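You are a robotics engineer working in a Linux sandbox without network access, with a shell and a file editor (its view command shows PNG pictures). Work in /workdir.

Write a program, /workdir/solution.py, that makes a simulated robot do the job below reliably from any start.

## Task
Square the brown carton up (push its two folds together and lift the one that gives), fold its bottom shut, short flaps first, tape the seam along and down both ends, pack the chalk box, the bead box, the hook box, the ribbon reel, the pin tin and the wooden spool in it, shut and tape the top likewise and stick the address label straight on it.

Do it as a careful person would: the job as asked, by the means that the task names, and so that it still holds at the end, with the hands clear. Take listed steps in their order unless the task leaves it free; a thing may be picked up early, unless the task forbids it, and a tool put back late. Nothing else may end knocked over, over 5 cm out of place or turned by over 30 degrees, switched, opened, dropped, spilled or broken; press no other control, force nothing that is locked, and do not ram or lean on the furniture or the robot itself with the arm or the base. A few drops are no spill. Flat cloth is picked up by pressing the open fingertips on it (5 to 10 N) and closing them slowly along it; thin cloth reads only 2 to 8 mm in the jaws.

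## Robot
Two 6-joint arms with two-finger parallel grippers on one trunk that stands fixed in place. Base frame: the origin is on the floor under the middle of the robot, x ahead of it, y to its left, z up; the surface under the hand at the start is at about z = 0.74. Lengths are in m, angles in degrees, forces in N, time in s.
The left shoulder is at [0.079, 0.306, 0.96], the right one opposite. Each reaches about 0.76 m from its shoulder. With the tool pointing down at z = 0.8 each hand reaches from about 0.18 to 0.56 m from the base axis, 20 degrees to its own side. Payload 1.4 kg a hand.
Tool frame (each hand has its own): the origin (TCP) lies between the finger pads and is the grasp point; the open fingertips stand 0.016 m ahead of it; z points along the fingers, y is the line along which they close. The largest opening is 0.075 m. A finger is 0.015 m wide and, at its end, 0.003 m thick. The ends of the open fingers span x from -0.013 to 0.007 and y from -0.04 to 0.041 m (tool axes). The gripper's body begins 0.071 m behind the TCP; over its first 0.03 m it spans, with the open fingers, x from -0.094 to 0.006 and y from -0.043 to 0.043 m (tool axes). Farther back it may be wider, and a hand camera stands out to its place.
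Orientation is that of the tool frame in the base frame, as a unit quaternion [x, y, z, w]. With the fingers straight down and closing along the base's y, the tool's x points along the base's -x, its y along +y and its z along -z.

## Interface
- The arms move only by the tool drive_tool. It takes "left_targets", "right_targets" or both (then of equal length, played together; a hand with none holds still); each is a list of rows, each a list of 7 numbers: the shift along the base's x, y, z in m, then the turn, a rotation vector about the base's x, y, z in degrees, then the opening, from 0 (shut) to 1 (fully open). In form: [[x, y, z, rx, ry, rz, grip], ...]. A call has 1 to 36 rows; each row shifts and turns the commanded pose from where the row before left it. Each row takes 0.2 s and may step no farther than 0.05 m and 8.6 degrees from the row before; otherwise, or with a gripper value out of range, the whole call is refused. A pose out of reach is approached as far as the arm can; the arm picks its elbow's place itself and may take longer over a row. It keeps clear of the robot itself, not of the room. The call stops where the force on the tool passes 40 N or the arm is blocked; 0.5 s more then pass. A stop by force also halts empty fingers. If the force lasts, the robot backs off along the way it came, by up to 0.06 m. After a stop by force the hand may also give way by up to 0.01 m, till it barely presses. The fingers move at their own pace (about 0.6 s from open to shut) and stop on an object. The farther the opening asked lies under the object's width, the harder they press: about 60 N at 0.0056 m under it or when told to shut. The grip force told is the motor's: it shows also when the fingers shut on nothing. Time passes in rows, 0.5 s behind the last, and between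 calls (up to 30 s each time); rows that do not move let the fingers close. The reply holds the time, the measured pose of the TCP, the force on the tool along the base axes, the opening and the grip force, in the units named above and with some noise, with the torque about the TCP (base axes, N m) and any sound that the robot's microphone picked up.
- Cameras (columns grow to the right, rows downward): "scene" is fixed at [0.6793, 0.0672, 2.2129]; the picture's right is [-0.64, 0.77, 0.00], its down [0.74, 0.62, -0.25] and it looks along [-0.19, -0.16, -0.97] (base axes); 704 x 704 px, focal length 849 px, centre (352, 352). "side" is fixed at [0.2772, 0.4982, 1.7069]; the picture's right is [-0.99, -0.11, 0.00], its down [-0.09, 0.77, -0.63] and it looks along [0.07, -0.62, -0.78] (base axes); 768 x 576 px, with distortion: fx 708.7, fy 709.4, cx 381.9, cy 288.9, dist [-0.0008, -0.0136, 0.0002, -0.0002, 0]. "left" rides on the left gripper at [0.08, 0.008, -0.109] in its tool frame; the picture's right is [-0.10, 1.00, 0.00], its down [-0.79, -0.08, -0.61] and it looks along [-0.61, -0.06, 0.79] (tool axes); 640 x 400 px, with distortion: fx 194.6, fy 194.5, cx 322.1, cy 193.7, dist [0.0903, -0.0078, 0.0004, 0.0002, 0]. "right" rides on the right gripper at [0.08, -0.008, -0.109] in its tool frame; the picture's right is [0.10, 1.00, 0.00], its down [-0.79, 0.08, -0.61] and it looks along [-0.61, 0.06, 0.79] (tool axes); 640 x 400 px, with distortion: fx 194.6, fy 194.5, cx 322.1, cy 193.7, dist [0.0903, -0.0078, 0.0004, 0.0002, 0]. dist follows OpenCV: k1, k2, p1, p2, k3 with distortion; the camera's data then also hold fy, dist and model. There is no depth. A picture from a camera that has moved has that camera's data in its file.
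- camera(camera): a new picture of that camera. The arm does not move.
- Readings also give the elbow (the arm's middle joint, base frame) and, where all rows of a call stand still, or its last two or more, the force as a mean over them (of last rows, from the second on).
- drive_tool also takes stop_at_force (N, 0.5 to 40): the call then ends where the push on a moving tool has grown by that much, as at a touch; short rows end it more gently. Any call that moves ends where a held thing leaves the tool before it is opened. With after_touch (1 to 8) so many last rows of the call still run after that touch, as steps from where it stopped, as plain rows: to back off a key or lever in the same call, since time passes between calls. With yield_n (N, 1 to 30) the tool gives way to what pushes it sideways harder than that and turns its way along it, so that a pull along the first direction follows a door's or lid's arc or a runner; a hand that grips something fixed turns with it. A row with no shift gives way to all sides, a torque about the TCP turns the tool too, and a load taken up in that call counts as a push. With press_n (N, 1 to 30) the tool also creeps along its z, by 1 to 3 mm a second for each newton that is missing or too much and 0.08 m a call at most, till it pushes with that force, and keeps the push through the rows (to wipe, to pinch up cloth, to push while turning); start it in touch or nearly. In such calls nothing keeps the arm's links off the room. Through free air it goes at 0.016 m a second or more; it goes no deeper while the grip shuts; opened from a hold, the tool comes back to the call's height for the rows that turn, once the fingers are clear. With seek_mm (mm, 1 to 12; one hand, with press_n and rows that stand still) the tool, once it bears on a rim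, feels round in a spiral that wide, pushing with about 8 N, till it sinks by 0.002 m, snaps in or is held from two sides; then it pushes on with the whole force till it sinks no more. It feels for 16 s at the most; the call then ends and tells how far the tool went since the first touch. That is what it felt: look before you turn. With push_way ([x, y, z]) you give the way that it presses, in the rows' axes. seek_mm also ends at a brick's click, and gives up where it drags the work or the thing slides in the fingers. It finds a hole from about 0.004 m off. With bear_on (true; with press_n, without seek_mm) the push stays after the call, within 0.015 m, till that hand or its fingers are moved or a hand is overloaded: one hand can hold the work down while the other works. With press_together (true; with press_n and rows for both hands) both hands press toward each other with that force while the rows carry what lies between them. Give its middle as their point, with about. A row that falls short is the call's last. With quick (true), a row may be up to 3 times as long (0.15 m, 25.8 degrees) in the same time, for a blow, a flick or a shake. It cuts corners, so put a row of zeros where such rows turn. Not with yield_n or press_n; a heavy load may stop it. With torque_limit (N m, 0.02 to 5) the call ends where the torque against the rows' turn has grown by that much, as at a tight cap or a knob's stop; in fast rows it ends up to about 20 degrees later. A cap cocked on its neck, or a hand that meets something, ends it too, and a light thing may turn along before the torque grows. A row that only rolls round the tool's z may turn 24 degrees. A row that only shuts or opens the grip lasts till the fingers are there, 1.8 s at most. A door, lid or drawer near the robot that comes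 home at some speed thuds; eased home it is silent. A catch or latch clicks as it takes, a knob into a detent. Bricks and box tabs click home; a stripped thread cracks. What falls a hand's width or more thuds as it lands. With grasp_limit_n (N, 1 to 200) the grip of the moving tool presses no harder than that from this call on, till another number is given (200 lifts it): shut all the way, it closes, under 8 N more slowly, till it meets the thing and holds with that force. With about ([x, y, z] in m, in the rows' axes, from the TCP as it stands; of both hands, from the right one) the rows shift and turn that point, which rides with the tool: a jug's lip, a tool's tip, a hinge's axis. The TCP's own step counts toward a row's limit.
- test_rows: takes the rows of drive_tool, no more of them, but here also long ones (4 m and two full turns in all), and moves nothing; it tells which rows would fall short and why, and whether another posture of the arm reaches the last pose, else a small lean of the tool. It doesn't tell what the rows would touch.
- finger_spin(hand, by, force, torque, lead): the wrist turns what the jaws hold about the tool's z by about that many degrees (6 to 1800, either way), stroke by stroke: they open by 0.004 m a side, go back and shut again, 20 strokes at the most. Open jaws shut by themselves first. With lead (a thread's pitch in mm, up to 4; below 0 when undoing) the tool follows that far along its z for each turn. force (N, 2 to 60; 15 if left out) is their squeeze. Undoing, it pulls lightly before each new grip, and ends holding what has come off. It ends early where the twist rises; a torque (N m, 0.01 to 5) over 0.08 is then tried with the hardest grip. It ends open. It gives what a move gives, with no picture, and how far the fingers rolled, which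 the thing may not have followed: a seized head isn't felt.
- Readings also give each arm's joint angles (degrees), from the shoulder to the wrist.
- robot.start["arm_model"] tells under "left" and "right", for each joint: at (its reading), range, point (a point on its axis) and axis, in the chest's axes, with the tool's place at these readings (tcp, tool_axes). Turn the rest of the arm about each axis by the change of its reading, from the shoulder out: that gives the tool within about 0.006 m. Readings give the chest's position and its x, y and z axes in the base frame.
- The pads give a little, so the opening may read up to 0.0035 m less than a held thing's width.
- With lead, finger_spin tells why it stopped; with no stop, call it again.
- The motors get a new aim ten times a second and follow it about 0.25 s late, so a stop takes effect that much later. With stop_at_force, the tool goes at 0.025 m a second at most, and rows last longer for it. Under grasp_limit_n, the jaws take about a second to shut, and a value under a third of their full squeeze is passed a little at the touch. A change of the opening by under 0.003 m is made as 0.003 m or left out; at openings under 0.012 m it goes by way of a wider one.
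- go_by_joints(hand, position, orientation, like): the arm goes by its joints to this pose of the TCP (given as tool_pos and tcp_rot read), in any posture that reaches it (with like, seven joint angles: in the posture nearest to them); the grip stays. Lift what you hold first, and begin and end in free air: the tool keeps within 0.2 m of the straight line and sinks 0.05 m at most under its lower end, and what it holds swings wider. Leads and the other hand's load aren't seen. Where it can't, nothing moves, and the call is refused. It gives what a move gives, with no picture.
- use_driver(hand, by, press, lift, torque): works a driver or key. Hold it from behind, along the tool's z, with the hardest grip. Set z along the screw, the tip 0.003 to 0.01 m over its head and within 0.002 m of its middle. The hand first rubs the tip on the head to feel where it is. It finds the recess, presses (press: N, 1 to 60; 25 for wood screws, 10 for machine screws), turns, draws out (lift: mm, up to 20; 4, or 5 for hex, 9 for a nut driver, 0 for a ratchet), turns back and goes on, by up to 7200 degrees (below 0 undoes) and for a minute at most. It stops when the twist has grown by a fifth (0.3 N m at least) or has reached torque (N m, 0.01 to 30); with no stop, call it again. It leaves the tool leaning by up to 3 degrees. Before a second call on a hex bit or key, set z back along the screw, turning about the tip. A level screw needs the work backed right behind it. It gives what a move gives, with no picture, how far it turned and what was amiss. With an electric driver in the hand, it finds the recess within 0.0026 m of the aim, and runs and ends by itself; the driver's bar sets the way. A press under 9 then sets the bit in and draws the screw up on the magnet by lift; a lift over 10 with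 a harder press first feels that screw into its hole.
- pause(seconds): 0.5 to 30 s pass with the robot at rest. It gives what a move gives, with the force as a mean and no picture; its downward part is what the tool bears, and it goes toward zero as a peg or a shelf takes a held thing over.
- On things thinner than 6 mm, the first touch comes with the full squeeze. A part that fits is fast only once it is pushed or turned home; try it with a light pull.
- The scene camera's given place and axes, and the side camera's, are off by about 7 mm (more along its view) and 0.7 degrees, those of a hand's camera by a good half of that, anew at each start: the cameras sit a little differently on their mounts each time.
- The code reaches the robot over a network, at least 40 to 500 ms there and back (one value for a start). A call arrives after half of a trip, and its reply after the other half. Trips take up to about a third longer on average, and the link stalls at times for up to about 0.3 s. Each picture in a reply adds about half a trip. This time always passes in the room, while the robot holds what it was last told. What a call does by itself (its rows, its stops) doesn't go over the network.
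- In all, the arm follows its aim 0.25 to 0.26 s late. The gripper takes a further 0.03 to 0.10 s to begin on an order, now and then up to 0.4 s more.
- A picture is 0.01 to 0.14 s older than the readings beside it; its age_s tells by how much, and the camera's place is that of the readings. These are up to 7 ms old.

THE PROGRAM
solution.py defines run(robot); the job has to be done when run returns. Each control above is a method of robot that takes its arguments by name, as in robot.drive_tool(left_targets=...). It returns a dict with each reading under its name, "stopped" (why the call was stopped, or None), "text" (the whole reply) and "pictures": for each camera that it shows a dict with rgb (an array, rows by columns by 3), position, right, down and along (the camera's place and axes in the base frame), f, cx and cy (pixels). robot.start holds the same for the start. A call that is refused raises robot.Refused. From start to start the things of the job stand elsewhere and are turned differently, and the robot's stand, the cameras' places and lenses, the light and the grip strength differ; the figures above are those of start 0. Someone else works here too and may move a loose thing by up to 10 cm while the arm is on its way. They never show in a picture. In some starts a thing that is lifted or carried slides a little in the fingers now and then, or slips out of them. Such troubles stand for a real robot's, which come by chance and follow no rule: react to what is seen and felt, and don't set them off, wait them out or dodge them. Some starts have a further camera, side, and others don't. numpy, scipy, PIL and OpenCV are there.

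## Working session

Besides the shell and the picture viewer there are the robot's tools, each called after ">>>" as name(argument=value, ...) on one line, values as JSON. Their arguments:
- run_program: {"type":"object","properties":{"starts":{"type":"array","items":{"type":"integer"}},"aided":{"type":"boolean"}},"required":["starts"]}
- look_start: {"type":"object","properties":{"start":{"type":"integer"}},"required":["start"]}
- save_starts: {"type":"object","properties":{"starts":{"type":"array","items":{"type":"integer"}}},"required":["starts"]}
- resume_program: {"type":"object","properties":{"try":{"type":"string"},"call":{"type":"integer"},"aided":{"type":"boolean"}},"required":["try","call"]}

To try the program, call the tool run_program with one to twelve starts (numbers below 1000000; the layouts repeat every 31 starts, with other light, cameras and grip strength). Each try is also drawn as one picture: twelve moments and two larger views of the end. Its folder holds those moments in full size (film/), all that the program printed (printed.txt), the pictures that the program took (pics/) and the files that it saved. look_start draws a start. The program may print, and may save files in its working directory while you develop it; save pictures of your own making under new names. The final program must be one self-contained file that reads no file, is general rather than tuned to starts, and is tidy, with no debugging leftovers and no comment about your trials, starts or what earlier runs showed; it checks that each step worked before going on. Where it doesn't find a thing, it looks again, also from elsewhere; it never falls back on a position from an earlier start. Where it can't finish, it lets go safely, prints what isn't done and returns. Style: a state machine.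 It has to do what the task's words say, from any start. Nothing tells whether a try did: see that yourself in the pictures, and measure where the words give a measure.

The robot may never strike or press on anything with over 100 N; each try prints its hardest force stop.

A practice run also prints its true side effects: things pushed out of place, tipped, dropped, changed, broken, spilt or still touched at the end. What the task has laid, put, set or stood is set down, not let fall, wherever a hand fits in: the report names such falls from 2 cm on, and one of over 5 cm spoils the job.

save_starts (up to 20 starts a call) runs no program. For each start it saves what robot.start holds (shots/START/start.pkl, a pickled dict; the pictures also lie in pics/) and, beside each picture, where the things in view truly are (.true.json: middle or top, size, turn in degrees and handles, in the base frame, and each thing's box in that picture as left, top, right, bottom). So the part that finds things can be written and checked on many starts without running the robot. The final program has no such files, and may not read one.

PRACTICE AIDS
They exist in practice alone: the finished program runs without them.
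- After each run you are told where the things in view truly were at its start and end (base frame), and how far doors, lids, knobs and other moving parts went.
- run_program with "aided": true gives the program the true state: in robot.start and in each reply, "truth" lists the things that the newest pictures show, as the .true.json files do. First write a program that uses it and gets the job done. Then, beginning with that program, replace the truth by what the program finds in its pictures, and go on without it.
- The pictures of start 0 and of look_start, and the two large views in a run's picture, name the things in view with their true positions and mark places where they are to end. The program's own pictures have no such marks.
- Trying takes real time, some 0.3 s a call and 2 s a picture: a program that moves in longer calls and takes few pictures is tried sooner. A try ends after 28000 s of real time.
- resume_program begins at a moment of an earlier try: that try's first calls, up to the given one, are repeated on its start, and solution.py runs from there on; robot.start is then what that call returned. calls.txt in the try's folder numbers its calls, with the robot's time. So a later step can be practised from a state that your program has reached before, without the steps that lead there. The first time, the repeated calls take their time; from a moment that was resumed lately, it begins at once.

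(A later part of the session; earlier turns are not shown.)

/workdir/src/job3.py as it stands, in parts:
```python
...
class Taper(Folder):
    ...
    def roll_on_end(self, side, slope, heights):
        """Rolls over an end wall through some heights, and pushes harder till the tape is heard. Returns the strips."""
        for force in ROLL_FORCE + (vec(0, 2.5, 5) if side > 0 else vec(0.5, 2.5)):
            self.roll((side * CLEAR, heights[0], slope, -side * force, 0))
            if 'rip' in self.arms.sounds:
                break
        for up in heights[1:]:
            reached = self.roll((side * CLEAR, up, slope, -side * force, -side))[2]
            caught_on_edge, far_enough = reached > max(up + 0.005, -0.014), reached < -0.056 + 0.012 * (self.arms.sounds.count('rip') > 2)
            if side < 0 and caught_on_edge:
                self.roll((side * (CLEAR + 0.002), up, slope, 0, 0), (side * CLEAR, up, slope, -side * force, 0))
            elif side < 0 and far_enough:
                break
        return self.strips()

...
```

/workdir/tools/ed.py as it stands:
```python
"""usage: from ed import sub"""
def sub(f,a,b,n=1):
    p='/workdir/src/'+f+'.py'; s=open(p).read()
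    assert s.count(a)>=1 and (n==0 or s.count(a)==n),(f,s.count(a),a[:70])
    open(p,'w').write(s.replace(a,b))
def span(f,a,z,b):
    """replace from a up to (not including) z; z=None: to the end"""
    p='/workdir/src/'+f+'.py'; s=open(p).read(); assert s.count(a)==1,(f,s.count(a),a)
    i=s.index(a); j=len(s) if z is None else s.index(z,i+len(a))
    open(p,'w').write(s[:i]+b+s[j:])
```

```bash
cd /workdir; cat > v/seq.py <<'E'
import sys
for s in sys.argv[2:]:
    L=[l.split() for l in open(f'runs/{sys.argv[1]}_start{s}/calls.txt') if l[0].isdigit()]
    T=[float(l[1]) for l in L]; K=[l[3] for l in L]
    i=0
    while i<len(L):
        j=i
        while j<len(L) and K[j]=='drive_tool': j+=1
        if j-i>=27 : print(s,i+1,j-i,' '.join('%.1f'%(T[k]-T[k-1]) for k in range(i,j))[:230])
        i=j+1
E
python3 v/seq.py 112 119 130 124; sed -n 80,200p src/motion.py
```

```text
119 277 36 2.2 2.2 1.3 1.3 1.4 2.0 2.7 1.7 2.5 3.9 3.5 3.5 3.9 4.1 2.6 2.3 3.6 1.1 1.9 1.2 1.1 1.0 2.1 1.3 1.2 2.9 2.6 2.8 8.2 0.8 2.1 1.0 1.5 1.2 2.1 6.4
119 749 47 2.1 2.3 1.2 1.3 1.2 2.1 2.7 1.8 2.4 3.9 3.0 3.5 3.7 4.1 2.6 2.3 4.2 0.9 1.8 1.0 1.3 1.1 1.0 2.2 1.3 1.2 1.3 1.2 1.3 1.3 1.2 1.3 3.8 2.5 2.8 1.5 1.4 8.2 1.6 2.1 0.8 1.5 1.3 4.2 5.3 3.5 2.7
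119 814 41 2.1 2.3 1.2 1.3 1.2 2.1 2.6 1.9 2.5 3.8 3.8 3.5 3.6 4.1 2.7 2.2 4.3 0.9 1.8 1.3 1.0 1.0 2.3 1.2 1.3 1.2 2.9 2.4 2.9 1.5 1.4 8.0 1.7 2.0 0.9 1.4 1.3 4.0 5.3 3.5 2.6
119 873 37 2.1 2.3 1.2 1.3 1.2 2.1 2.6 1.9 2.4 3.9 3.7 3.5 3.6 4.1 2.8 2.2 4.3 1.0 1.8 1.3 1.1 1.0 2.1 1.3 1.3 1.2 2.9 2.3 2.8 8.0 1.9 2.0 0.9 1.0 1.2 2.0 6.4
119 966 50 1.9 1.3 0.8 0.9 0.8 0.9 0.8 0.9 0.8 0.8 0.9 1.7 1.0 1.9 1.0 2.1 1.3 1.9 1.0 1.9 1.2 2.0 1.3 1.8 1.1 1.8 1.1 2.0 1.4 2.2 1.1 1.8 1.1 2.0 1.3 1.8 1.1 1.8 1.1 2.0 1.2 1.9 1.1 1.8 1.1 2.0 1.3 1.0 3.7 3.3
130 269 36 2.1 2.2 1.3 1.3 1.2 2.1 2.6 1.7 2.4 3.9 3.5 3.5 3.6 4.1 2.6 2.3 3.7 1.0 1.9 1.2 1.0 1.1 2.0 1.3 1.2 2.9 2.4 2.9 8.2 2.2 2.1 0.8 1.1 1.2 3.9 5.6
130 770 42 2.1 2.3 1.3 1.2 1.3 2.0 2.7 1.8 2.5 4.0 3.8 3.4 3.7 4.2 2.7 2.2 4.1 1.0 1.9 1.0 1.3 1.0 1.1 2.2 1.3 1.3 1.2 2.9 2.4 3.0 1.4 1.5 8.8 3.1 2.0 0.9 1.0 1.3 4.5 5.3 5.2 2.7
130 830 41 1.9 2.4 1.2 1.3 1.4 2.2 2.6 1.9 2.4 4.1 3.7 3.5 3.6 4.3 2.6 2.3 4.0 1.1 1.8 1.0 1.3 1.0 1.1 2.2 1.3 1.2 2.9 2.4 2.9 1.6 1.4 8.3 1.7 2.0 0.9 1.0 1.3 4.6 5.3 5.3 2.6
130 889 37 2.0 2.3 1.2 1.2 1.3 2.0 2.7 1.8 2.5 4.0 3.6 3.4 3.7 4.3 2.7 2.2 4.3 1.1 1.8 1.3 1.0 1.0 2.1 1.2 1.3 1.2 2.9 2.4 2.9 8.4 2.0 2.1 0.8 1.1 1.3 4.1 7.0
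130 981 49 2.0 1.4 0.8 0.8 0.9 0.9 0.8 0.9 0.8 0.8 1.7 1.0 1.9 1.0 2.1 1.0 1.8 1.1 1.8 1.1 2.0 1.1 1.8 1.0 1.9 1.0 2.2 1.0 2.3 1.0 1.9 1.0 2.0 1.1 1.9 1.0 1.9 1.0 2.1 1.0 1.9 1.0 1.9 1.0 2.1 1.0 1.1 5.2 3.1
124 246 36 2.2 2.3 1.3 1.3 1.3 2.1 2.7 1.9 2.5 3.9 3.8 3.5 3.8 4.1 2.7 2.3 3.7 1.1 1.9 1.3 1.0 1.2 2.2 1.3 1.3 2.8 2.5 3.0 8.1 1.9 2.1 0.9 1.9 1.4 2.7 4.6
124 679 37 2.0 2.3 1.3 1.3 1.3 2.3 2.7 1.7 2.5 4.1 3.9 3.5 3.7 4.2 2.7 2.3 3.7 1.1 1.9 1.3 1.1 1.1 2.1 1.3 1.3 1.3 2.9 2.5 2.9 8.0 1.7 2.1 0.9 1.5 1.3 2.8 6.1
124 774 48 2.1 1.3 0.9 0.9 0.9 0.9 0.9 0.9 0.9 1.7 1.1 1.9 1.1 2.1 1.1 1.9 1.1 1.9 1.1 2.1 1.1 1.9 1.1 1.9 1.1 2.1 1.2 2.3 1.1 1.9 1.1 2.1 1.1 1.9 1.1 1.9 1.1 2.1 1.1 1.9 1.1 1.9 1.1 2.1 1.1 1.1 4.2 2.7
                way[i] = q
        return way


class Arms:
    """Drives the two arms. Poses are true ones unless they are called read; cmd is what a hand was last told."""

    def __init__(self, robot):
        self.robot = robot
        self.last = robot.pause(seconds=0.5)
        self.sent = {h: self.read(h) for h in HANDS}
        self.opening = {h: min(OPEN, self.width(h)) for h in HANDS}
        self.load = dict.fromkeys(HANDS, NO_LOAD)
        self.weight = dict.fromkeys(HANDS, (0.0, TIP))
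        self.sounds = []
        self.rng = np.random.default_rng(1)
        self.true_up({h: Truing(h) for h in HANDS})

    def true_up(self, truing):
        self.truing = truing
        BASES.update({h: truing[h].base @ READ_BASES[h] for h in HANDS})
        OFFSETS.update({h: truing[h].offsets for h in HANDS})
        self.cmd = {h: truing[h].true(self.sent[h]) for h in HANDS}

    def read(self, hand):
        return frame(self.last[hand + '_tool_pos'], Rot.from_quat(self.last[hand + '_tcp_rot']).as_matrix())

    def bearing(self, hand, T):
        weight, point = self.weight[hand]
        return [(weight * UP, apply(T, point))]

    def pose(self, hand, pushes=()):
        T = self.truing[hand].true(self.read(hand))
        return loaded(hand, T, [*pushes, *self.bearing(hand, T)], -GIVE_UNREAD)

    def aim(self, hand, T):
        return self.truing[hand].read(loaded(hand, T, self.bearing(hand, T)))

    def tip(self, hand, pushes=()):
        return apply(self.pose(hand, pushes), TIP)

    def width(self, hand):
        return self.last[hand + '_grip_width']

    def force(self, hand):
        return np.array(self.last[hand + '_force'], float)

    def joints(self, hand):
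        return reach(hand, self.pose(hand))

    def shape(self, hand):
        return np.vstack([hand_balls(max(self.opening[hand], self.width(hand))), self.load[hand]])

    def balls(self, hand):
        return arm_balls(hand, self.joints(hand), self.shape(hand))

    def halted(self, hands):
        """Notes that a stop has made the hands' commands what they read."""
        self.sent.update({h: self.read(h) for h in hands})
        self.cmd.update({h: self.pose(h) for h in hands})

    def play(self, paths, openings=None, **options):
        """Runs through the poses of one or both hands. Returns why it stopped early, or None."""
        self.opening.update(openings or {})
        aims = [{h: self.sent[h] for h in paths}]
        for i in range(max(len(p) for p in paths.values())):
            was, goal = aims[-1], {h: self.aim(h, p[min(i, len(p) - 1)]) for h, p in paths.items()}
            n = int(np.max([vec(*gap(was[h], goal[h])) / (0.049, 8.5) for h in paths])) + 1
            aims += [{h: blend(was[h], goal[h], (k + 1) / n) for h in paths} for k in range(n)]
        for i in range(0, len(aims) - 1, 36):
            part = aims[i:i + 37]
            rows = {h + '_targets': [[*map(float, (b[h] - a[h])[:3, 3]), *map(float, rotvec(b[h][:3, :3] @ a[h][:3, :3].T)),
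                                      float(np.clip(self.opening[h] / OPEN, 0, 1))] for a, b in zip(part, part[1:])]
                    for h in paths}
            self.last = self.robot.drive_tool(**rows, **options)
            lines = self.last['text'].split('\n')
            self.sounds += [s.strip() for line in lines if line.startswith('heard:') for s in line[6:].split(',')]
            stop = self.last['stopped'] or next((line for line in lines if 'out of reach' in line), None)
            if stop:
                self.halted([h for h in HANDS if h in paths or h + ' hand' in stop])
                return stop
            self.sent.update(part[-1])
        self.cmd.update({h: p[-1] for h, p in paths.items()})
        return None

    def run(self, paths, openings=None, **options):
        stop = self.play(paths, openings, **options)
        if stop:
            raise Trouble(stop)

    def line(self, hand, *poses, step=0.02, opening=None, **options):
        path = [self.cmd[hand]]
        for T in poses:
            path += between(path[-1], T, step)
        self.run({hand: path[1:]}, None if opening is None else {hand: opening}, **options)

    def both(self, *pairs, step=0.02):
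        """Moves the two hands together through pairs of poses."""
        paths = {h: [self.cmd[h]] for h in HANDS}
        for pair in pairs:
            n = max(len(between(paths[h][-1], pair[h], step)) for h in HANDS)
            for h in HANDS:
                paths[h] += [blend(paths[h][-1], pair[h], (i + 1) / n) for i in range(n)]
        self.run({h: p[1:] for h, p in paths.items()})

    def shift(self, hand, d, **options):
        self.line(hand, shifted(self.cmd[hand], d), **options)

    def grip(self, hand, opening, **options):
        self.run({hand: [self.cmd[hand]]}, {hand: opening}, **options)

    def settle(self, hand, T, within=0.0015):
        """Makes up for the friction of the joints till the fingertips are where T has them."""
        for _ in range(2):
            miss = apply(T, TIP) - self.tip(hand)
            if np.abs(miss).max() > within:
                self.shift(hand, 0.7 * miss, step=0.004)

    def lag(self, hand):
        """How far the fingertips stand above where they were told to go."""
        return (self.tip(hand) - apply(self.cmd[hand], TIP))[2]
```

```bash
cd /workdir; cat src/job5.py; awk '/== stick_label/{p=1} p' runs/113_start139/trace.txt | cut -c1-200
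```

```text
from job4 import *


# ---------------------------------------------------------------- handling the label

class Labeller(Packer):
    """The moves that peel the label off its feeder and stick it on."""

    def peel(self):
        arms = self.arms
        hold = label_hold(*self.required(plan_label(self.room.seen['label'], self.carton, self.room.blocks('label')), 'take the label'))
        self.park(['right'])
        T = on_feeder(self.approach('left', 'label', lambda seen: over_label(on_feeder(seen) @ hold), 0.035)) @ hold
        ahead = unit(T[:3, 2] * (1, 1, 0))
        arms.line('left', shifted(T, -0.035 * ahead), step=0.012)
        arms.settle('left', arms.cmd['left'])
        arms.shift('left', 0.035 * ahead, step=0.008)
        arms.grip('left', 0, grasp_limit_n=60)
        PEEK(self, 'left')
        self.label, arms.load['left'] = hold, np.array([[*apply(inv(hold), (0.01, 0, -0.025)), 0.045]])
        self.room.seen['feeder'] = self.room.seen.pop('label')
        for _ in range(4):
            arms.shift('left', 0.0175 * UP + 0.0035 * ahead, step=0.005)
            TRACE('peel', arms.force('left'), arms.width('left'), arms.sounds[-2:])
        arms.shift('left', 0.05 * UP)

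    def views_of_label(self, place):
        yield self.eyes.look('scene', True)
        for skip in (0, 25, 50):
            if self.eyes.watch('right', place, 0.08, self.around(), skip, distances=(0.24, 0.3)):
                yield self.eyes.look('right', True)

    def show_label(self):
        """Holds the label over the carton and returns the hand's pose on it as it is seen there."""
        C, sight = self.carton, self.eyes.scene_eye - self.carton.top
        L = frame(C.top + 0.046 * sight / sight[2] + 0.04 * UP + 0.008 * C.e, rz(C.yaw))
        self.park(['right'])
        self.go('left', L @ self.label, step=0.02)
        for view in self.views_of_label(L[:3, 3] - 0.035 * UP):
            score, slide = search_hanging(view, between_pads(L, self.label))
            TRACE('hanging', view.camera, score, slide[:2, 3], azimuth(slide[:3, 0]))
            if score > 0.62:
                return inv(slide) @ self.label if abs(azimuth(slide[:3, 0])) > 2.2 else shifted(self.label, -0.5 * slide[:3, 3])
        self.label, self.arms.load['left'] = None, NO_LOAD
        self.room.seen['label'] = self.room.seen.pop('feeder')
        raise Trouble('the label is not in the fingers')

    def lay_label(self):
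        arms, hold = self.arms, self.show_label()
        C = self.unmoved(loose(0.005, 2))
        goal = label_place(C)
        T = goal @ hold
        R = self.required(plan_dab(C, T, self.room.blocks()), 'press the label on')
        arms.travel('right', dab(goal, R, (0.06, 0), 0.06), self.around(), 0)
        arms.line('left', shifted(T, 0.08 * UP + 0.012 * C.e), shifted(T, 0.055 * UP + 0.012 * C.e), step=0.005)
        self.labelled = True
        arms.line('left', shifted(T, 0.005 * UP), step=0.005)
        self.touch('right', dab(goal, R, (0.025, 0)), C.top[2])
        PEEK(self, 'right')
        self.label, arms.load['left'] = None, NO_LOAD
        arms.grip('left', 0.012)
        arms.line('left', shifted(T, 0.008 * UP - 0.04 * C.e), shifted(T, 0.04 * UP - 0.07 * C.e), step=0.008)
        arms.line('right', dab(goal, R, (0.025, 0)), dab(goal, R, (0.025, 0), 0.05), step=0.012)

    def find_label(self):
        C = self.carton
        for view in self.views_of_label(label_place(C)[:3, 3]):
            seen = search(view, 'stuck label', label_place(C)[:3, 3], 0.05, C.yaw, 30, floor=C.top[2])
            TRACE('stuck', view.camera, seen.score, apply(inv(label_place(C)), seen.place), seen.yaw - C.yaw)
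            if seen.score > 0.65:
                return seen.T
        raise Trouble('the label is not to be seen on the carton')

    def dab_label(self):
        """Presses the label on all over. Returns by how much it is askew."""
        C = self.carton
        L, R = self.find_label(), self.required(plan_dab(C, None, self.room.blocks()), 'press the label on')
        spots = [(x, y) for x in (0.01, 0.03, 0.048, -0.01, -0.03, -0.048) for y in (0, -0.027, 0.027)]
        self.go('right', dab(L, R, spots[0], 0.04), 0)
        L = shifted(L, self.touch('right', dab(L, R, spots[0]), C.top[2])[0] * UP)
        for spot in spots:
            self.arms.line('right', *[dab(L, R, spot, *press) for press in ((0.008, 0), (0.003, 0), (0, 3), (0, 7), (0, 7))])
            TRACE('dab', self.arms.force('right'))
            self.arms.line('right', dab(L, R, spot, 0.002), dab(L, R, spot, 0.008))
        self.arms.shift('right', 0.04 * UP)
        return wrap(azimuth(L[:3, 0]) - C.yaw)
== stick_label call 771 t1332 cpu67
  see@774 label left 0.91 [1 0] -1
  peek@779 [0 2 2] y-57.0 t90 sk88 fB90 fT90 lT90 
    peel [-1.2  0.9 -1.3] 0.0004 ['snap']
    peel [-0.8 -0.2 -0.7] 0.0004 ['snap']
    peel [-0.8  0.3 -0.7] 0.0004 ['snap']
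    peel [-0.1 -0.6 -1. ] 0.0004 ['snap']
    hanging scene 0.9234601 [-0.0088  0.0088] 0.0
  fit@789 slr (0.451 -0.192 -57) sk92 L90 R90 N89 F89 sup0.78 n299 | [-1  0  2] y-57.0 t90 sk88 bT90 fT90 lB90 lT90 rT90
    feel right 0.8548 -0.0003 [-1.2 -0.2  0.4]
    feel right 0.8522 -0.0009 [-0.4 -0.8  0.9]
    feel right 0.8505 -0.0006 [0.  0.  0.8]
    feel right 0.8494 0.0003 [0.5 0.5 2.7]
    feel right 0.8491 0.002 [-0.8 -1.1  4.7]
    feel right 0.8484 0.0033 [-2.4 -1.  12. ]
    table right 0.0001 0.0001
  peek@801 [-1 -1  2] y-56.0 t90 sk88 bT90 fT90 lT90 rT90 
== smooth_label call 804 t1385 cpu68
  fit@809 slr (0.452 -0.190 -56) sk92 L90 R90 N89 F89 sup0.89 n447 | [-1  1  2] y-56.0 t90 sk88 bT90 rT90
    stuck scene 0.8886 [-0.0003 -0.005   0.    ] -3.3575
    feel right 0.8542 0.0002 [-0.4 -0.9  1.4]
    feel right 0.8525 0.0005 [1.  0.  0.9]
    feel right 0.8504 0.0004 [0.4 0.2 0.8]
    feel right 0.8486 0.0005 [0.1 0.8 0.5]
    feel right 0.8479 0.0019 [-1.5 -1.3  7.3]
    feel right 0.8475 0.0035 [-3.5 -0.1  9.3]
    table right -0.0008 -0.001
    dab [-2.8 -1.1 14.2]
    dab [-3.8 -2.  18.8]
    dab [-2.8 -0.8 14.8]
    dab [-2.9 -0.2 15.8]
    dab [-2.9 -0.5 13.4]
    dab [-1.  -0.9 16.6]
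    dab [-3.  -1.6 16.2]
    dab [-2.  -1.7 17.6]
    dab [-2.  -1.5 15. ]
    dab [-3.3  0.2 16.5]
    dab [-2.3 -2.  18.5]
    dab [-2.4 -1.8 16.5]
    dab [-2.4 -0.8 17.6]
    dab [-4.4 -1.8 20.1]
    dab [-2.3 -1.2 16.8]
    dab [-4.7 -1.8 18.9]
    dab [-4.6 -1.7 20. ]
    dab [-3.5 -2.6 16.1]
Done.
END call 861 t1464 cpu69 mem239 [0.514, -0.146, 0.792] y-56.0 t90 bT90
```

```bash
cd /workdir; for d in runs/113_* runs/111_* runs/108_*; do echo -n "${d:5} "; awk '/== stick_label/{p=1} p' $d/trace.txt | grep -E "hanging label|stuck label|askew|label off|fit@" | sed -E 's/ *see@[0-9]+ //; s/ *fit@[0-9]+ ([a-z]+) \([^ ]+ [^ ]+ ([-0-9]+)\).* y([-0-9.]+) .*/C\2\/\3/; s/label//' | tr '\n' '|' | tr -s ' ' | cut -c1-230; echo; done
```

```text
113_start119 C-44/-44.0|C-44/-44.0|

113_start130 C-52/-52.0|C-52/-52.0|

113_start135 C-47/-47.0|C-47/-47.0|

113_start136 C-53/-52.0|C-53/-52.0|

113_start137 C-52/-53.0|C-52/-53.0|

113_start138 C-52/-52.0|C-52/-52.0|

113_start139 C-57/-57.0|C-56/-56.0|

113_start140 C-47/-47.0|C-47/-47.0|

113_start141 C-52/-52.0|C-53/-52.0|

113_start144 C-57/-57.0|C-57/-57.0|

113_start145 C-52/-52.0|C-52/-52.0|

111_start101 C-53/-53.0|C-53/-71.0|C-71/-71.0|

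111_start102 C-51/-52.0|C-52/-52.0|stuck scene 0.88 [4 6] 91|

111_start103 C-52/-52.0|C-52/-52.0|

111_start106 C-54/-54.0|C-54/-55.0|

111_start109 C-47/-47.0|C-47/-47.0|

111_start112 C-47/-47.0|C-47/-47.0|

111_start115 C-52/-53.0|C-52/-53.0|

111_start120 C-59/-59.0|C-59/-59.0|

111_start122 C-53/-52.0|C-53/-52.0|

111_start96 C-52/-52.0|C-52/-52.0|

111_start98 C-53/-53.0|C-53/-53.0|

108_start81 
108_start82 C-57/-57.0|C-57/-57.0|

108_start83 C-52/-52.0|C-52/-52.0|

108_start84 
108_start85 C-52/-52.0|C-52/-52.0|

108_start86 C-52/-52.0|C-52/-52.0|

108_start88 
108_start89 
108_start90 C-53/-52.0|C-53/-52.0|

108_start91 
108_start92 C-51/-51.0|C-52/-51.0|
```

```bash
cd /workdir; for d in runs/113_* runs/111_* runs/108_* runs/107_*; do x=$(awk '/== stick_label/{p=1} p' $d/trace.txt | grep -E "^ +hanging|^ +stuck|see@[0-9]+ label" | sed -E 's/ *see@[0-9]+ label//; s/hanging|stuck|scene//g' | tr '\n' '|' | tr -s ' ' | cut -c1-200); [ -n "$x" ] && echo "${d:5} $x"; done; grep -n "def search_hanging" -B22 -A28 src/find.py; grep -n "def between_pads" -A8 src/*.py;  grep -n "def label_hold" -A8 src/plan.py;  grep -n "def label_place" -A4 src/plan.py
```

```text
113_start119  left 0.89 [3 1] 0| 0.9550727 [-0.0032 -0.0007] -1.0| 0.8145 [-0. -0.0036 0. ] -1.3521|
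113_start130  left 0.91 [ 1 -2] 1| 0.94729733 [-0.008 0.0029] -1.5| 0.8984 [0.0006 0.005 0. ] -1.3521|
113_start135  left 0.91 [4 2] 0| 0.9658384 [-0.0088 0.0061] -1.0| 0.8985 [0. 0. 0.] -1.3521|
113_start136  left 0.89 [0 3] -1| 0.94953674 [-0.0036 -0.0029] 1.0| 0.8906 [ 0.0048 -0.0036 -0. ] 0.6532|
113_start137  left 0.92 [-4 2] 2| 0.9702238 [-0.0092 0.0042] -2.5| 0.8907 [ 0.0094 -0.0018 0. ] 0.6532|
113_start138  left 0.91 [2 1] 0| 0.9685063 [-0.008 0.0032] 0.0| 0.8901 [ 0.0044 -0.0013 0. ] -1.3521|
113_start139  left 0.91 [1 0] -1| 0.9234601 [-0.0088 0.0088] 0.0| 0.8886 [-0.0003 -0.005 0. ] -3.3575|
113_start140  left 0.92 [ 4 -2] 1| 0.9743658 [-0.0012 0.0019] 1.5| 0.8868 [0.0041 0.0044 0. ] -1.3521|
113_start141  left 0.91 [ 2 -2] 0| 0.9640808 [-0.0144 0.0051] 1.0| 0.9015 [0.0062 0.0039 0. ] 0.6532|
113_start144  left 0.92 [-2 2] 0| 0.96767277 [0.0036 0.0129] -1.5| 0.902 [ 0.0022 -0.0045 0. ] -1.3521|
113_start145  left 0.90 [ 5 -1] 0| 0.964084 [-0.0196 0.0019] 1.0| 0.8339 [ 0.0044 -0.0013 -0. ] -1.3521|
111_start101  left 0.91 [-2 3] 0| 0.9361227 [-0.016 0.0098] 2.5| 0.8549 [ 0.0176 -0.0016 0. ] -1.3521|
111_start102  left 0.90 [7 5] 1| 0.93622535 [-0.0168 0.0032] 0.0| 0.8843 [0.0036 0.0004 0. ] 0.6532|
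111_start103  left 0.91 [0 3] 1| 0.93160915 [ 0.0032 -0.0032] 0.0| 0.8243 [0.0062 0.0039 0. ] -1.3521|
111_start106  left 0.91 [0 3] 1| 0.976443 [-0.0048 0.0028] 0.0| 0.8673 [-0.0021 0.0015 0. ] -1.3521|
111_start109  left 0.89 [-6 1] 0| 0.95992434 [0.0076 0.0048] 0.0| 0.8953 [ 0.0007 -0.003 0. ] 0.6532|
111_start112  left 0.90 [-5 1] 0| 0.95245206 [-0.0152 0.0072] 0.0| 0.8861 [0.009 0.0033 0. ] 0.6532|
111_start115  left 0.92 [0 2] 0| 0.95791596 [-0.0056 0.0061] -1.0| 0.8933 [ 0.002 -0.0016 0. ] 0.6532|
111_start120  left 0.85 [-4 2] 1| 0.93902725 [-0.0156 -0.0072] 0.0| 0.8114 [ 0.0072 -0.0013 0. ] 0.6532|
111_start122  left 0.91 [4 2] 0| 0.95904136 [-0.016 0.0031] 1.0| 0.8913 [0.0036 0.0005 0. ] 0.6532|
111_start96  left 0.91 [ 3 -1] 0| 0.9656969 [-0.0016 0.0048] 0.0| 0.891 [0.0002 0.0031 0. ] -1.3521|
111_start98  left 0.90 [-2 4] 0| 0.959266 [-0.012 -0.0021] 1.0| 0.8937 [ 0.0046 0.0019 -0. ] 0.6532|
108_start82  left 0.93 [2 2] 0| 0.96448314 [-0.0116 0.0041] -1.0| 0.8973 [ 0.0071 -0.0016 0. ] -1.3521|
108_start83  left 0.92 [-1 1] 1| 0.9797739 [-0.016 0.0031] 1.0| 0.8805 [0.011 0.0001 0. ] -1.3521|
108_start85  left 0.91 [4 2] -1| 0.95645225 [-0.0112 0.0008] 0.0| 0.8902 [ 0.0014 -0.001 0. ] 0.6532|
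108_start86  left 0.89 [-4 -1] -1| 0.7768839 [-0.0068 0.0039] 2.0| 0.7306 [0.0084 0.001 0. ] 0.6532|
108_start90  left 0.90 [5 1] 0| 0.94347584 [-0.0196 0. ] 0.0| 0.8506 [ 0.005 -0.0006 0. ] -1.3521|
108_start92  left 0.90 [ 0 -1] 1| 0.9615363 [-0.0008 0.0088] 0.0| 0.8787 [0.0006 0.005 0. ] -1.3521|
107_start64  left 0.91 [-2 -1] 1| 0.96501756 [-0.0052 0.0019] 1.0| 0.8757 [ 0.0036 0.0005 -0. ] -1.3521|
107_start66  left 0.88 [-3 1] 1| 0.9428961 [-0.0016 0.0088] 0.0| 0.8278 [ 0.001 0.0014 -0. ] -1.3521|
107_start69  left 0.89 [-1 -1] 1| 0.8950528 [-0.004 0.0013] -1.0| 0.8658 [-0.0024 -0.0003 0. ] -1.3521|
107_start74  left 0.91 [5 1] 0| 0.9407362 [-0.0096 0.0047] 1.5| 0.8242 [ 0.0039 0.0024 -0. ] -1.3521|
107_start76  left 0.91 [10 -1] -1| 0.95928496 [-0.0176 0.0047] 1.0| 0.8729 [0.0024 0.0003 0. ] 0.6532|
107_start77  left 0.89 [ 1 -2] -2| 0.9249358 [0.008 0.0051] 1.5| 0.8955 [-0.0039 -0.0025 0. ] -1.3521|
107_start79  left 0.92 [ 6 -3] 0| 0.9778172 [-0.0172 0.0047] 1.0| 0.8998 [0.0076 0.0028 0. ] 0.6532|
234-    red = cv2.dilate(((view.warm > 0.45) & (view.green < -0.25)).astype(np.float32), None, iterations=12)
235-    rough = [match(view, kind, vec(*centre[:2], TABLE + FALLEN[kind].height), reach, range(0, 360, 10), 0.008, GREY,
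236-                   lambda P, eye: view.read(red, view.pixels(P[None]))[0])
237-             for kind, (roll, pitch) in LEANING.items() if roll % 45 == 0 and pitch % 24 == 0]
238-    return max(map(climb, sorted(rough, key=lambda s: -s.score)[:3]), key=lambda s: s.score)
239-
240-
241-LABEL_HALF, LABEL_HELD = vec(0.057, 0.038), -0.042
242-LABEL_RIM = np.array([(x, s * 0.038, 0, s) for x in np.linspace(-0.03, 0.05, 9) for s in (1, -1)]
243-                     + [(0.057, y, 1, 0) for y in np.linspace(-0.033, 0.033, 14)])
244-
245-
246-def drooping(xy, poses):
247-    """Points of a label that is held by one end, for rows of its shift along and across, its turn and its droop."""
248-    along, across, turned, droop = poses.T[:, :, None]
249-    free = xy[:, 0] - LABEL_HELD
250-    share = np.minimum(free[:, None] * (np.arange(6) + 0.5) / 6 / (LABEL_HALF[0] - LABEL_HELD), 1)
251-    slope = np.radians(droop[..., None]) * (1 - (1 - share) ** 3)
252-    x, z, c, s = free * np.cos(slope).mean(axis=-1), -free * np.sin(slope).mean(axis=-1), np.cos(np.radians(turned)), np.sin(np.radians(turned))
253-    return np.stack([LABEL_HELD + along + c * x - s * xy[:, 1], across + s * x + c * xy[:, 1], z], axis=-1)
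254-
255-
256:def search_hanging(view, L):
257-    """How well the rim of a label shows that leaves the fingers in the frame L, and how it has shifted and turned in them."""
258-    pale = np.tanh(1.5 * (view.light - view.warm) + 0.3).astype(np.float32)
259-    shown, pose = view.shows(apply(L, drooping(LABEL_RIM, vec(0, 0, 0, 35)[None])[0])), vec(0, 0, 0, 35)
260-    for size, count, band in ((1.0, 4, 0.005), (0.5, 2, 0.0035), (0.2, 2, 0.0025)):
261-        poses = pose + size * vec(0.004, 0.004, 5, 8) * np.array(list(itertools.product(range(-count, count + 1), repeat=4)))
262-        inner, outer = (view.read(pale, view.pixels(apply(L, drooping(LABEL_RIM[:, :2] + d * LABEL_RIM[:, 2:], poses)))) for d in (-band, band))
263-        scores = (np.tanh(1.5 * (inner - outer)) * shown).mean(axis=1)
264-        pose = poses[scores.argmax()]
265-    return scores.max(), shifted(about(vec(LABEL_HELD, 0, 0), rz(pose[2])), vec(*pose[:2], 0))
src/plan.py:698:def between_pads(L, hold):
src/plan.py-699-    """The frame in which the held end of the label lies flat between the pads; L is the level one."""
src/plan.py-700-    return L @ about(vec(LABEL_HELD, 0, 0), turn(cross(UP, hold[:3, 2]), -math.degrees(math.asin(hold[2, 2]))))
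src/plan.py-701-
src/plan.py-702-
src/plan.py-703-def over_label(T):
src/plan.py-704-    return shifted(backed(T, 0.04), 0.07 * UP)
src/plan.py-705-
src/plan.py-706-
694:def label_hold(swing, dip, side):
695-    return frame(vec(-0.048, 0, 0.006) - 0.006 * heading(swing), axes(heading(swing, dip), side * UP))
696-
697-
698-def between_pads(L, hold):
699-    """The frame in which the held end of the label lies flat between the pads; L is the level one."""
700-    return L @ about(vec(LABEL_HELD, 0, 0), turn(cross(UP, hold[:3, 2]), -math.degrees(math.asin(hold[2, 2]))))
701-
702-
690:def label_place(C):
691-    return frame(C.top - 0.031 * C.f, rz(C.yaw))
692-
693-
694-def label_hold(swing, dip, side):
```

```bash
cd /workdir; cat > v/e1.py <<'E'
import sys; sys.path.insert(0,'tools')
from ed import *
sub('job3','''            caught_on_edge, far_enough = reached > max(up + 0.005, -0.014), reached < -0.056 + 0.012 * (self.arms.sounds.count('rip') > 2)
''','''            caught_on_edge = reached > max(up + 0.005, -0.014)
            far_enough = reached < (-0.044 if self.arms.sounds.count('rip') > 2 else -0.056)
''')
E
python3 v/e1.py; python3 tools/build.py /workdir/solution.py; diff solution.py bak/solution112.py; python3 -c "import solution"; cp solution.py bak/solution114.py; rm -rf bak/src114; cp -r src bak/src114
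```

```text
/workdir/solution.py 3378 lines; longest 161
2803,2806c2803,2804
<             reached = self.roll((side * CLEAR, up, slope, -side * force, -side))[2]
<             caught_on_edge = reached > max(up + 0.005, -0.014)
<             far_enough = reached < (-0.044 if self.arms.sounds.count('rip') > 2 else -0.056)
<             if side < 0 and caught_on_edge:
---
>             caught_on_edge = self.roll((side * CLEAR, up, slope, -side * force, -side))[2] > max(up + 0.005, -0.014)
>             if caught_on_edge and side < 0:
2808,2809d2805
<             elif side < 0 and far_enough:
<                 break
2846,2847c2842,2843
<         last = self.roll_on_end(-1, 38, np.linspace(up - 0.001, -0.054, 6))
<         self.roll((-CLEAR, -0.048, 38, 1, 1), (-CLEAR, -0.054, 42, 1, 1))
---
>         last = self.roll_on_end(-1, 38, np.linspace(up - 0.001, -0.042, 4))
>         self.roll((-CLEAR, -0.042, 38, 1, 1), (-CLEAR, -0.054, 42, 1, 1))
```

>>> run_program(starts=[146,147,148,149,150,151,152,153,154,155,156])

```text
start 146: the program ran to its end; ended at 1802 s after 975 calls; force stops 0; side effects: none; picture: runs/114_start146/film.png
truly, at the start (base frame, m): brown carton middle [0.388, -0.175, 0.742], turned -74.0 degrees; chalk box middle [0.297, -0.015, 0.752], turned -29.0 degrees; brown carton inside top [0.346, -0.188, 0.818], turned -74.0 degrees; bead box middle [0.551, 0.206, 0.757], turned 179.0 degrees; hook box middle [0.462, 0.036, 0.75], turned -81.0 degrees; ribbon reel middle [0.457, 0.123, 0.754], turned -24.0 degrees; pin tin middle [0.344, 0.075, 0.753], turned -123.0 degrees; wooden spool middle [0.573, -0.02, 0.76], turned -58.0 degrees; address label middle [0.577, 0.097, 0.815], turned -84.0 degrees; brown carton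 left bottom flap middle [0.297, -0.166, 0.748], turned to 0.0 degrees (shut 90.0, open 0.0); brown carton left wall middle [0.378, -0.142, 0.748], turned to 2.0 degrees (shut 90.0, open 0.0); brown carton front bottom flap middle [0.303, -0.2, 0.742], turned to 0.0 degrees (shut 90.0, open 0.0); brown carton left top flap middle [0.46, -0.117, 0.748], turned to 0.0 degrees (shut 90.0, open 0.0); cone holder middle [0.242, 0.417, 0.757], turned -84.0 degrees; brown carton back bottom flap middle [0.346, -0.344, 0.751], turned to 0.0 degrees (shut 90.0, open 0.0); brown carton front top flap middle [0.474, -0.15, 0.742], turned to 0.0 degrees (shut 90.0, open 0.0)
truly, at the end (base frame, m): brown carton middle [0.55, -0.159, 0.792], turned -54.0 degrees; chalk box middle [0.564, -0.24, 0.759], turned -59.0 degrees; brown carton inside top [0.488, -0.204, 0.748], turned -54.0 degrees; bead box middle [0.526, -0.185, 0.76], turned -57.0 degrees; hook box middle [0.489, -0.138, 0.757], turned -48.0 degrees; pin tin middle [0.505, -0.268, 0.76], turned 59.0 degrees; wooden spool middle [0.48, -0.232, 0.764], turned 165.0 degrees; address label middle [0.469, -0.232, 0.845], turned -144.0 degrees; cone holder middle [0.242, 0.417, 0.757], turned -84.0 degrees; spool rod middle [0.354, 0.254, 0.794], turned -84.0 degrees; cone holder middle [0.249, 0.358, 0.757], turned -84.0 degrees; thread guide bar middle [0.325, 0.467, 0.746], turned -84.0 degrees; spool rod middle [0.396, 0.258, 0.794], turned -84.0 degrees; spool rod middle [0.437, 0.263, 0.794], turned -84.0 degrees; cone holder middle [0.255, 0.298, 0.757], turned -84.0 degrees; felt pad middle [0.234, 0.493, 0.744], turned -84.0 degrees
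truly, parts that move: brown carton left bottom flap turns from 90 (shut) to 0 (open) degrees: 0 at the start, -1.7 to 163.3 on the way, 89.7 at the end; brown carton left wall turns from 90 (shut) to 0 (open) degrees: 2 at the start, 2 to 90.1 on the way, 88.5 at the end; brown carton front bottom flap turns from 90 (shut) to 0 (open) degrees: 0 at the start, -2.6 to 90.4 on the way, 90 at the end; brown carton left top flap turns from 90 (shut) to 0 (open) degrees: 0 at the start, -0.5 to 146.6 on the way, 90 at the end; brown carton back bottom flap turns from 90 (shut) to 0 (open) degrees: 0 at the start, -1.8 to 90.3 on the way, 90 at the end; brown carton front top flap turns from 90 (shut) to 0 (open) degrees: 0 at the start, -1.5 to 90.3 on the way, 90.2 at the end; brown carton back wall turns from 90 (shut) to 0 (open) degrees: 178 at the start, 89.9 to 178 on the way, 91.5 at the end; brown carton back top flap turns from 90 (shut) to 0 (open) degrees: 0 at the start, -0.4 to 90.3 on the way, 90.3 at the end
Trouble in fetch: stopped in row 8 (right hand): the held thing left the tool; the commanded pose is now the measured one
Trouble in fetch: stopped in row 8 (right hand): the held thing left the tool; the commanded pose is now the measured one
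Trouble in tape: stopped in row 1 (right hand): the held thing left the tool; the commanded pose is now the measured one
Done.

start 147: the program ran to its end; ended at 1594 s after 921 calls; force stops 0; side effects: none; picture: runs/114_start147/film.png
truly, at the start (base frame, m): brown carton middle [0.438, -0.199, 0.742], turned -82.0 degrees; chalk box middle [0.273, -0.028, 0.752], turned -43.0 degrees; brown carton inside top [0.394, -0.206, 0.818], turned -82.0 degrees; bead box middle [0.57, -0.027, 0.757], turned 166.0 degrees; hook box middle [0.414, 0.108, 0.75], turned 7.0 degrees; ribbon reel middle [0.327, 0.162, 0.754], turned 151.0 degrees; pin tin middle [0.356, -0.003, 0.753], turned 164.0 degrees; wooden spool middle [0.502, 0.126, 0.76], turned 105.0 degrees; address label middle [0.579, 0.086, 0.815], turned -91.0 degrees; brown carton left bottom flap middle [0.349, -0.177, 0.748], turned to 0.0 degrees (shut 90.0, open 0.0); cone holder middle [0.307, 0.438, 0.757], turned -93.0 degrees; cone holder middle [0.304, 0.378, 0.757], turned -93.0 degrees; brown carton front bottom flap middle [0.351, -0.212, 0.742], turned to 0.0 degrees (shut 90.0, open 0.0); cone holder middle [0.301, 0.318, 0.757], turned -93.0 degrees; felt pad middle [0.311, 0.513, 0.744], turned -93.0 degrees; brown carton left wall middle [0.433, -0.164, 0.748], turned to 2.0 degrees (shut 90.0, open 0.0)
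truly, at the end (base frame, m): brown carton middle [0.533, -0.17, 0.792], turned -52.0 degrees; chalk box middle [0.542, -0.239, 0.759], turned 118.0 degrees; brown carton inside top [0.473, -0.217, 0.748], turned -52.0 degrees; bead box middle [0.505, -0.189, 0.76], turned -59.0 degrees; hook box middle [0.463, -0.143, 0.757], turned -48.0 degrees; ribbon reel middle [0.428, -0.189, 0.761], turned 143.0 degrees; wooden spool middle [0.456, -0.235, 0.764], turned -138.0 degrees; address label middle [0.448, -0.237, 0.845], turned -143.0 degrees; cone holder middle [0.307, 0.438, 0.757], turned -93.0 degrees; cone holder middle [0.304, 0.378, 0.757], turned -93.0 degrees; cone holder middle [0.301, 0.318, 0.757], turned -93.0 degrees; spool rod middle [0.391, 0.258, 0.794], turned -93.0 degrees; felt pad middle [0.311, 0.513, 0.744], turned -93.0 degrees; thread guide bar middle [0.397, 0.473, 0.746], turned -93.0 degrees; spool rod middle [0.433, 0.256, 0.794], turned -93.0 degrees; cone holder middle [0.298, 0.258, 0.757], turned -93.0 degrees
truly, parts that move: brown carton left bottom flap turns from 90 (shut) to 0 (open) degrees: 0 at the start, 0 to 164.8 on the way, 89.7 at the end; brown carton front bottom flap turns from 90 (shut) to 0 (open) degrees: 0 at the start, -4.1 to 90.3 on the way, 90 at the end; brown carton left wall turns from 90 (shut) to 0 (open) degrees: 2 at the start, 2 to 89.7 on the way, 88.4 at the end; brown carton back bottom flap turns from 90 (shut) to 0 (open) degrees: 0 at the start, -10 to 90.3 on the way, 90 at the end; brown carton left top flap turns from 90 (shut) to 0 (open) degrees: 0 at the start, -0.1 to 146.6 on the way, 89.9 at the end; brown carton front top flap turns from 90 (shut) to 0 (open) degrees: 0 at the start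, -1.5 to 90.3 on the way, 90.2 at the end; brown carton back wall turns from 90 (shut) to 0 (open) degrees: 178 at the start, 90.3 to 178 on the way, 91.6 at the end; brown carton back top flap turns from 90 (shut) to 0 (open) degrees: 0 at the start, 0 to 90.3 on the way, 90.2 at the end
Trouble in tape: the tape has not taken hold
Trouble in take_gun: stopped in row 7 (right hand): the held thing left the tool; the commanded pose is now the measured one
Trouble in fetch: stopped in row 8 (right hand): the held thing left the tool; the commanded pose is now the measured one
Trouble in fetch: stopped in row 7 (left hand): the held thing left the tool; the commanded pose is now the measured one
Trouble in fetch: stopped in row 8 (right hand): the held thing left the tool; the commanded pose is now the measured one
Done.

start 148: the program ran to its end; ended at 1399 s after 875 calls; force stops 0; side effects: none; picture: runs/114_start148/film.png
truly, at the start (base frame, m): brown carton middle [0.54, -0.071, 0.742], turned -108.0 degrees; chalk box middle [0.473, 0.191, 0.752], turned -30.0 degrees; brown carton inside top [0.498, -0.057, 0.818], turned -108.0 degrees; bead box middle [0.384, 0.11, 0.757], turned 6.0 degrees; hook box middle [0.597, 0.138, 0.75], turned 56.0 degrees; ribbon reel middle [0.361, 0.212, 0.754], turned 114.0 degrees; pin tin middle [0.365, -0.018, 0.753], turned 108.0 degrees; wooden spool middle [0.614, 0.24, 0.76], turned -125.0 degrees; address label middle [0.707, 0.122, 0.815], turned -127.0 degrees; brown carton back bottom flap middle [0.409, -0.185, 0.751], turned to 0.0 degrees (shut 90.0, open 0.0); brown carton front bottom flap middle [0.456, -0.043, 0.742], turned to 0.0 degrees (shut 90.0, open 0.0); brown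 carton right bottom flap middle [0.402, -0.22, 0.744], turned to -0.0 degrees (shut 90.0, open 0.0); brown carton left bottom flap middle [0.471, -0.011, 0.748], turned to 0.0 degrees (shut 90.0, open 0.0); cone holder middle [0.394, 0.501, 0.757], turned -94.0 degrees; cone holder middle [0.39, 0.441, 0.757], turned -94.0 degrees; brown carton back wall middle [0.493, -0.213, 0.751], turned to 178.0 degrees (shut 90.0, open 0.0)
truly, at the end (base frame, m): brown carton middle [0.55, -0.146, 0.792], turned -48.0 degrees; chalk box middle [0.564, -0.217, 0.759], turned -55.0 degrees; bead box middle [0.524, -0.171, 0.76], turned 134.0 degrees; hook box middle [0.473, -0.131, 0.757], turned 132.0 degrees; ribbon reel middle [0.445, -0.175, 0.761], turned -111.0 degrees; pin tin middle [0.509, -0.25, 0.76], turned 119.0 degrees; wooden spool middle [0.475, -0.211, 0.764], turned -48.0 degrees; address label middle [0.475, -0.216, 0.845], turned -138.0 degrees; cone holder middle [0.387, 0.381, 0.757], turned -94.0 degrees; cone holder middle [0.39, 0.441, 0.757], turned -94.0 degrees; cone holder middle [0.383, 0.321, 0.757], turned -94.0 degrees; cone holder middle [0.394, 0.501, 0.757], turned -94.0 degrees; spool rod middle [0.476, 0.32, 0.794], turned -94.0 degrees; spool rod middle [0.518, 0.317, 0.794], turned -94.0 degrees; brown carton back top flap middle [0.468, -0.227, 0.843], turned to 90.2 degrees (shut 90.0, open 0.0); brown carton left top flap middle [0.446, -0.144, 0.839], turned to 89.9 degrees (shut 90.0, open 0.0)
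truly, parts that move: brown carton back bottom flap turns from 90 (shut) to 0 (open) degrees: 0 at the start, -1.8 to 90.3 on the way, 90 at the end; brown carton front bottom flap turns from 90 (shut) to 0 (open) degrees: 0 at the start, -3.9 to 90.4 on the way, 90 at the end; brown carton right bottom flap turns from 90 (shut) to 0 (open) degrees: -0 at the start, -0 to 166 on the way, 89.7 at the end; brown carton left bottom flap turns from 90 (shut) to 0 (open) degrees: 0 at the start, -1.3 to 165.3 on the way, 89.7 at the end; brown carton back wall turns from 90 (shut) to 0 (open) degrees: 178 at the start, 90.2 to 178 on the way, 91.7 at the end; brown carton left wall turns from 90 (shut) to 0 (open) degrees: 2 at the start, 2 to 89.8 on the way, 88.3 at the end; brown carton left top flap turns from 90 (shut) to 0 (open) degrees: 0 at the start, -0.2 to 146.5 on the way, 89.9 at the end; brown carton front top flap turns from 90 (shut) to 0 (open) degrees: 0 at the start, -0.5 to 90.3 on the way, 90.2 at the end
Done.

start 149: the program ran to its end; ended at 1688 s after 966 calls; force stops 1, the hardest at 47 N; side effects: none; picture: runs/114_start149/film.png
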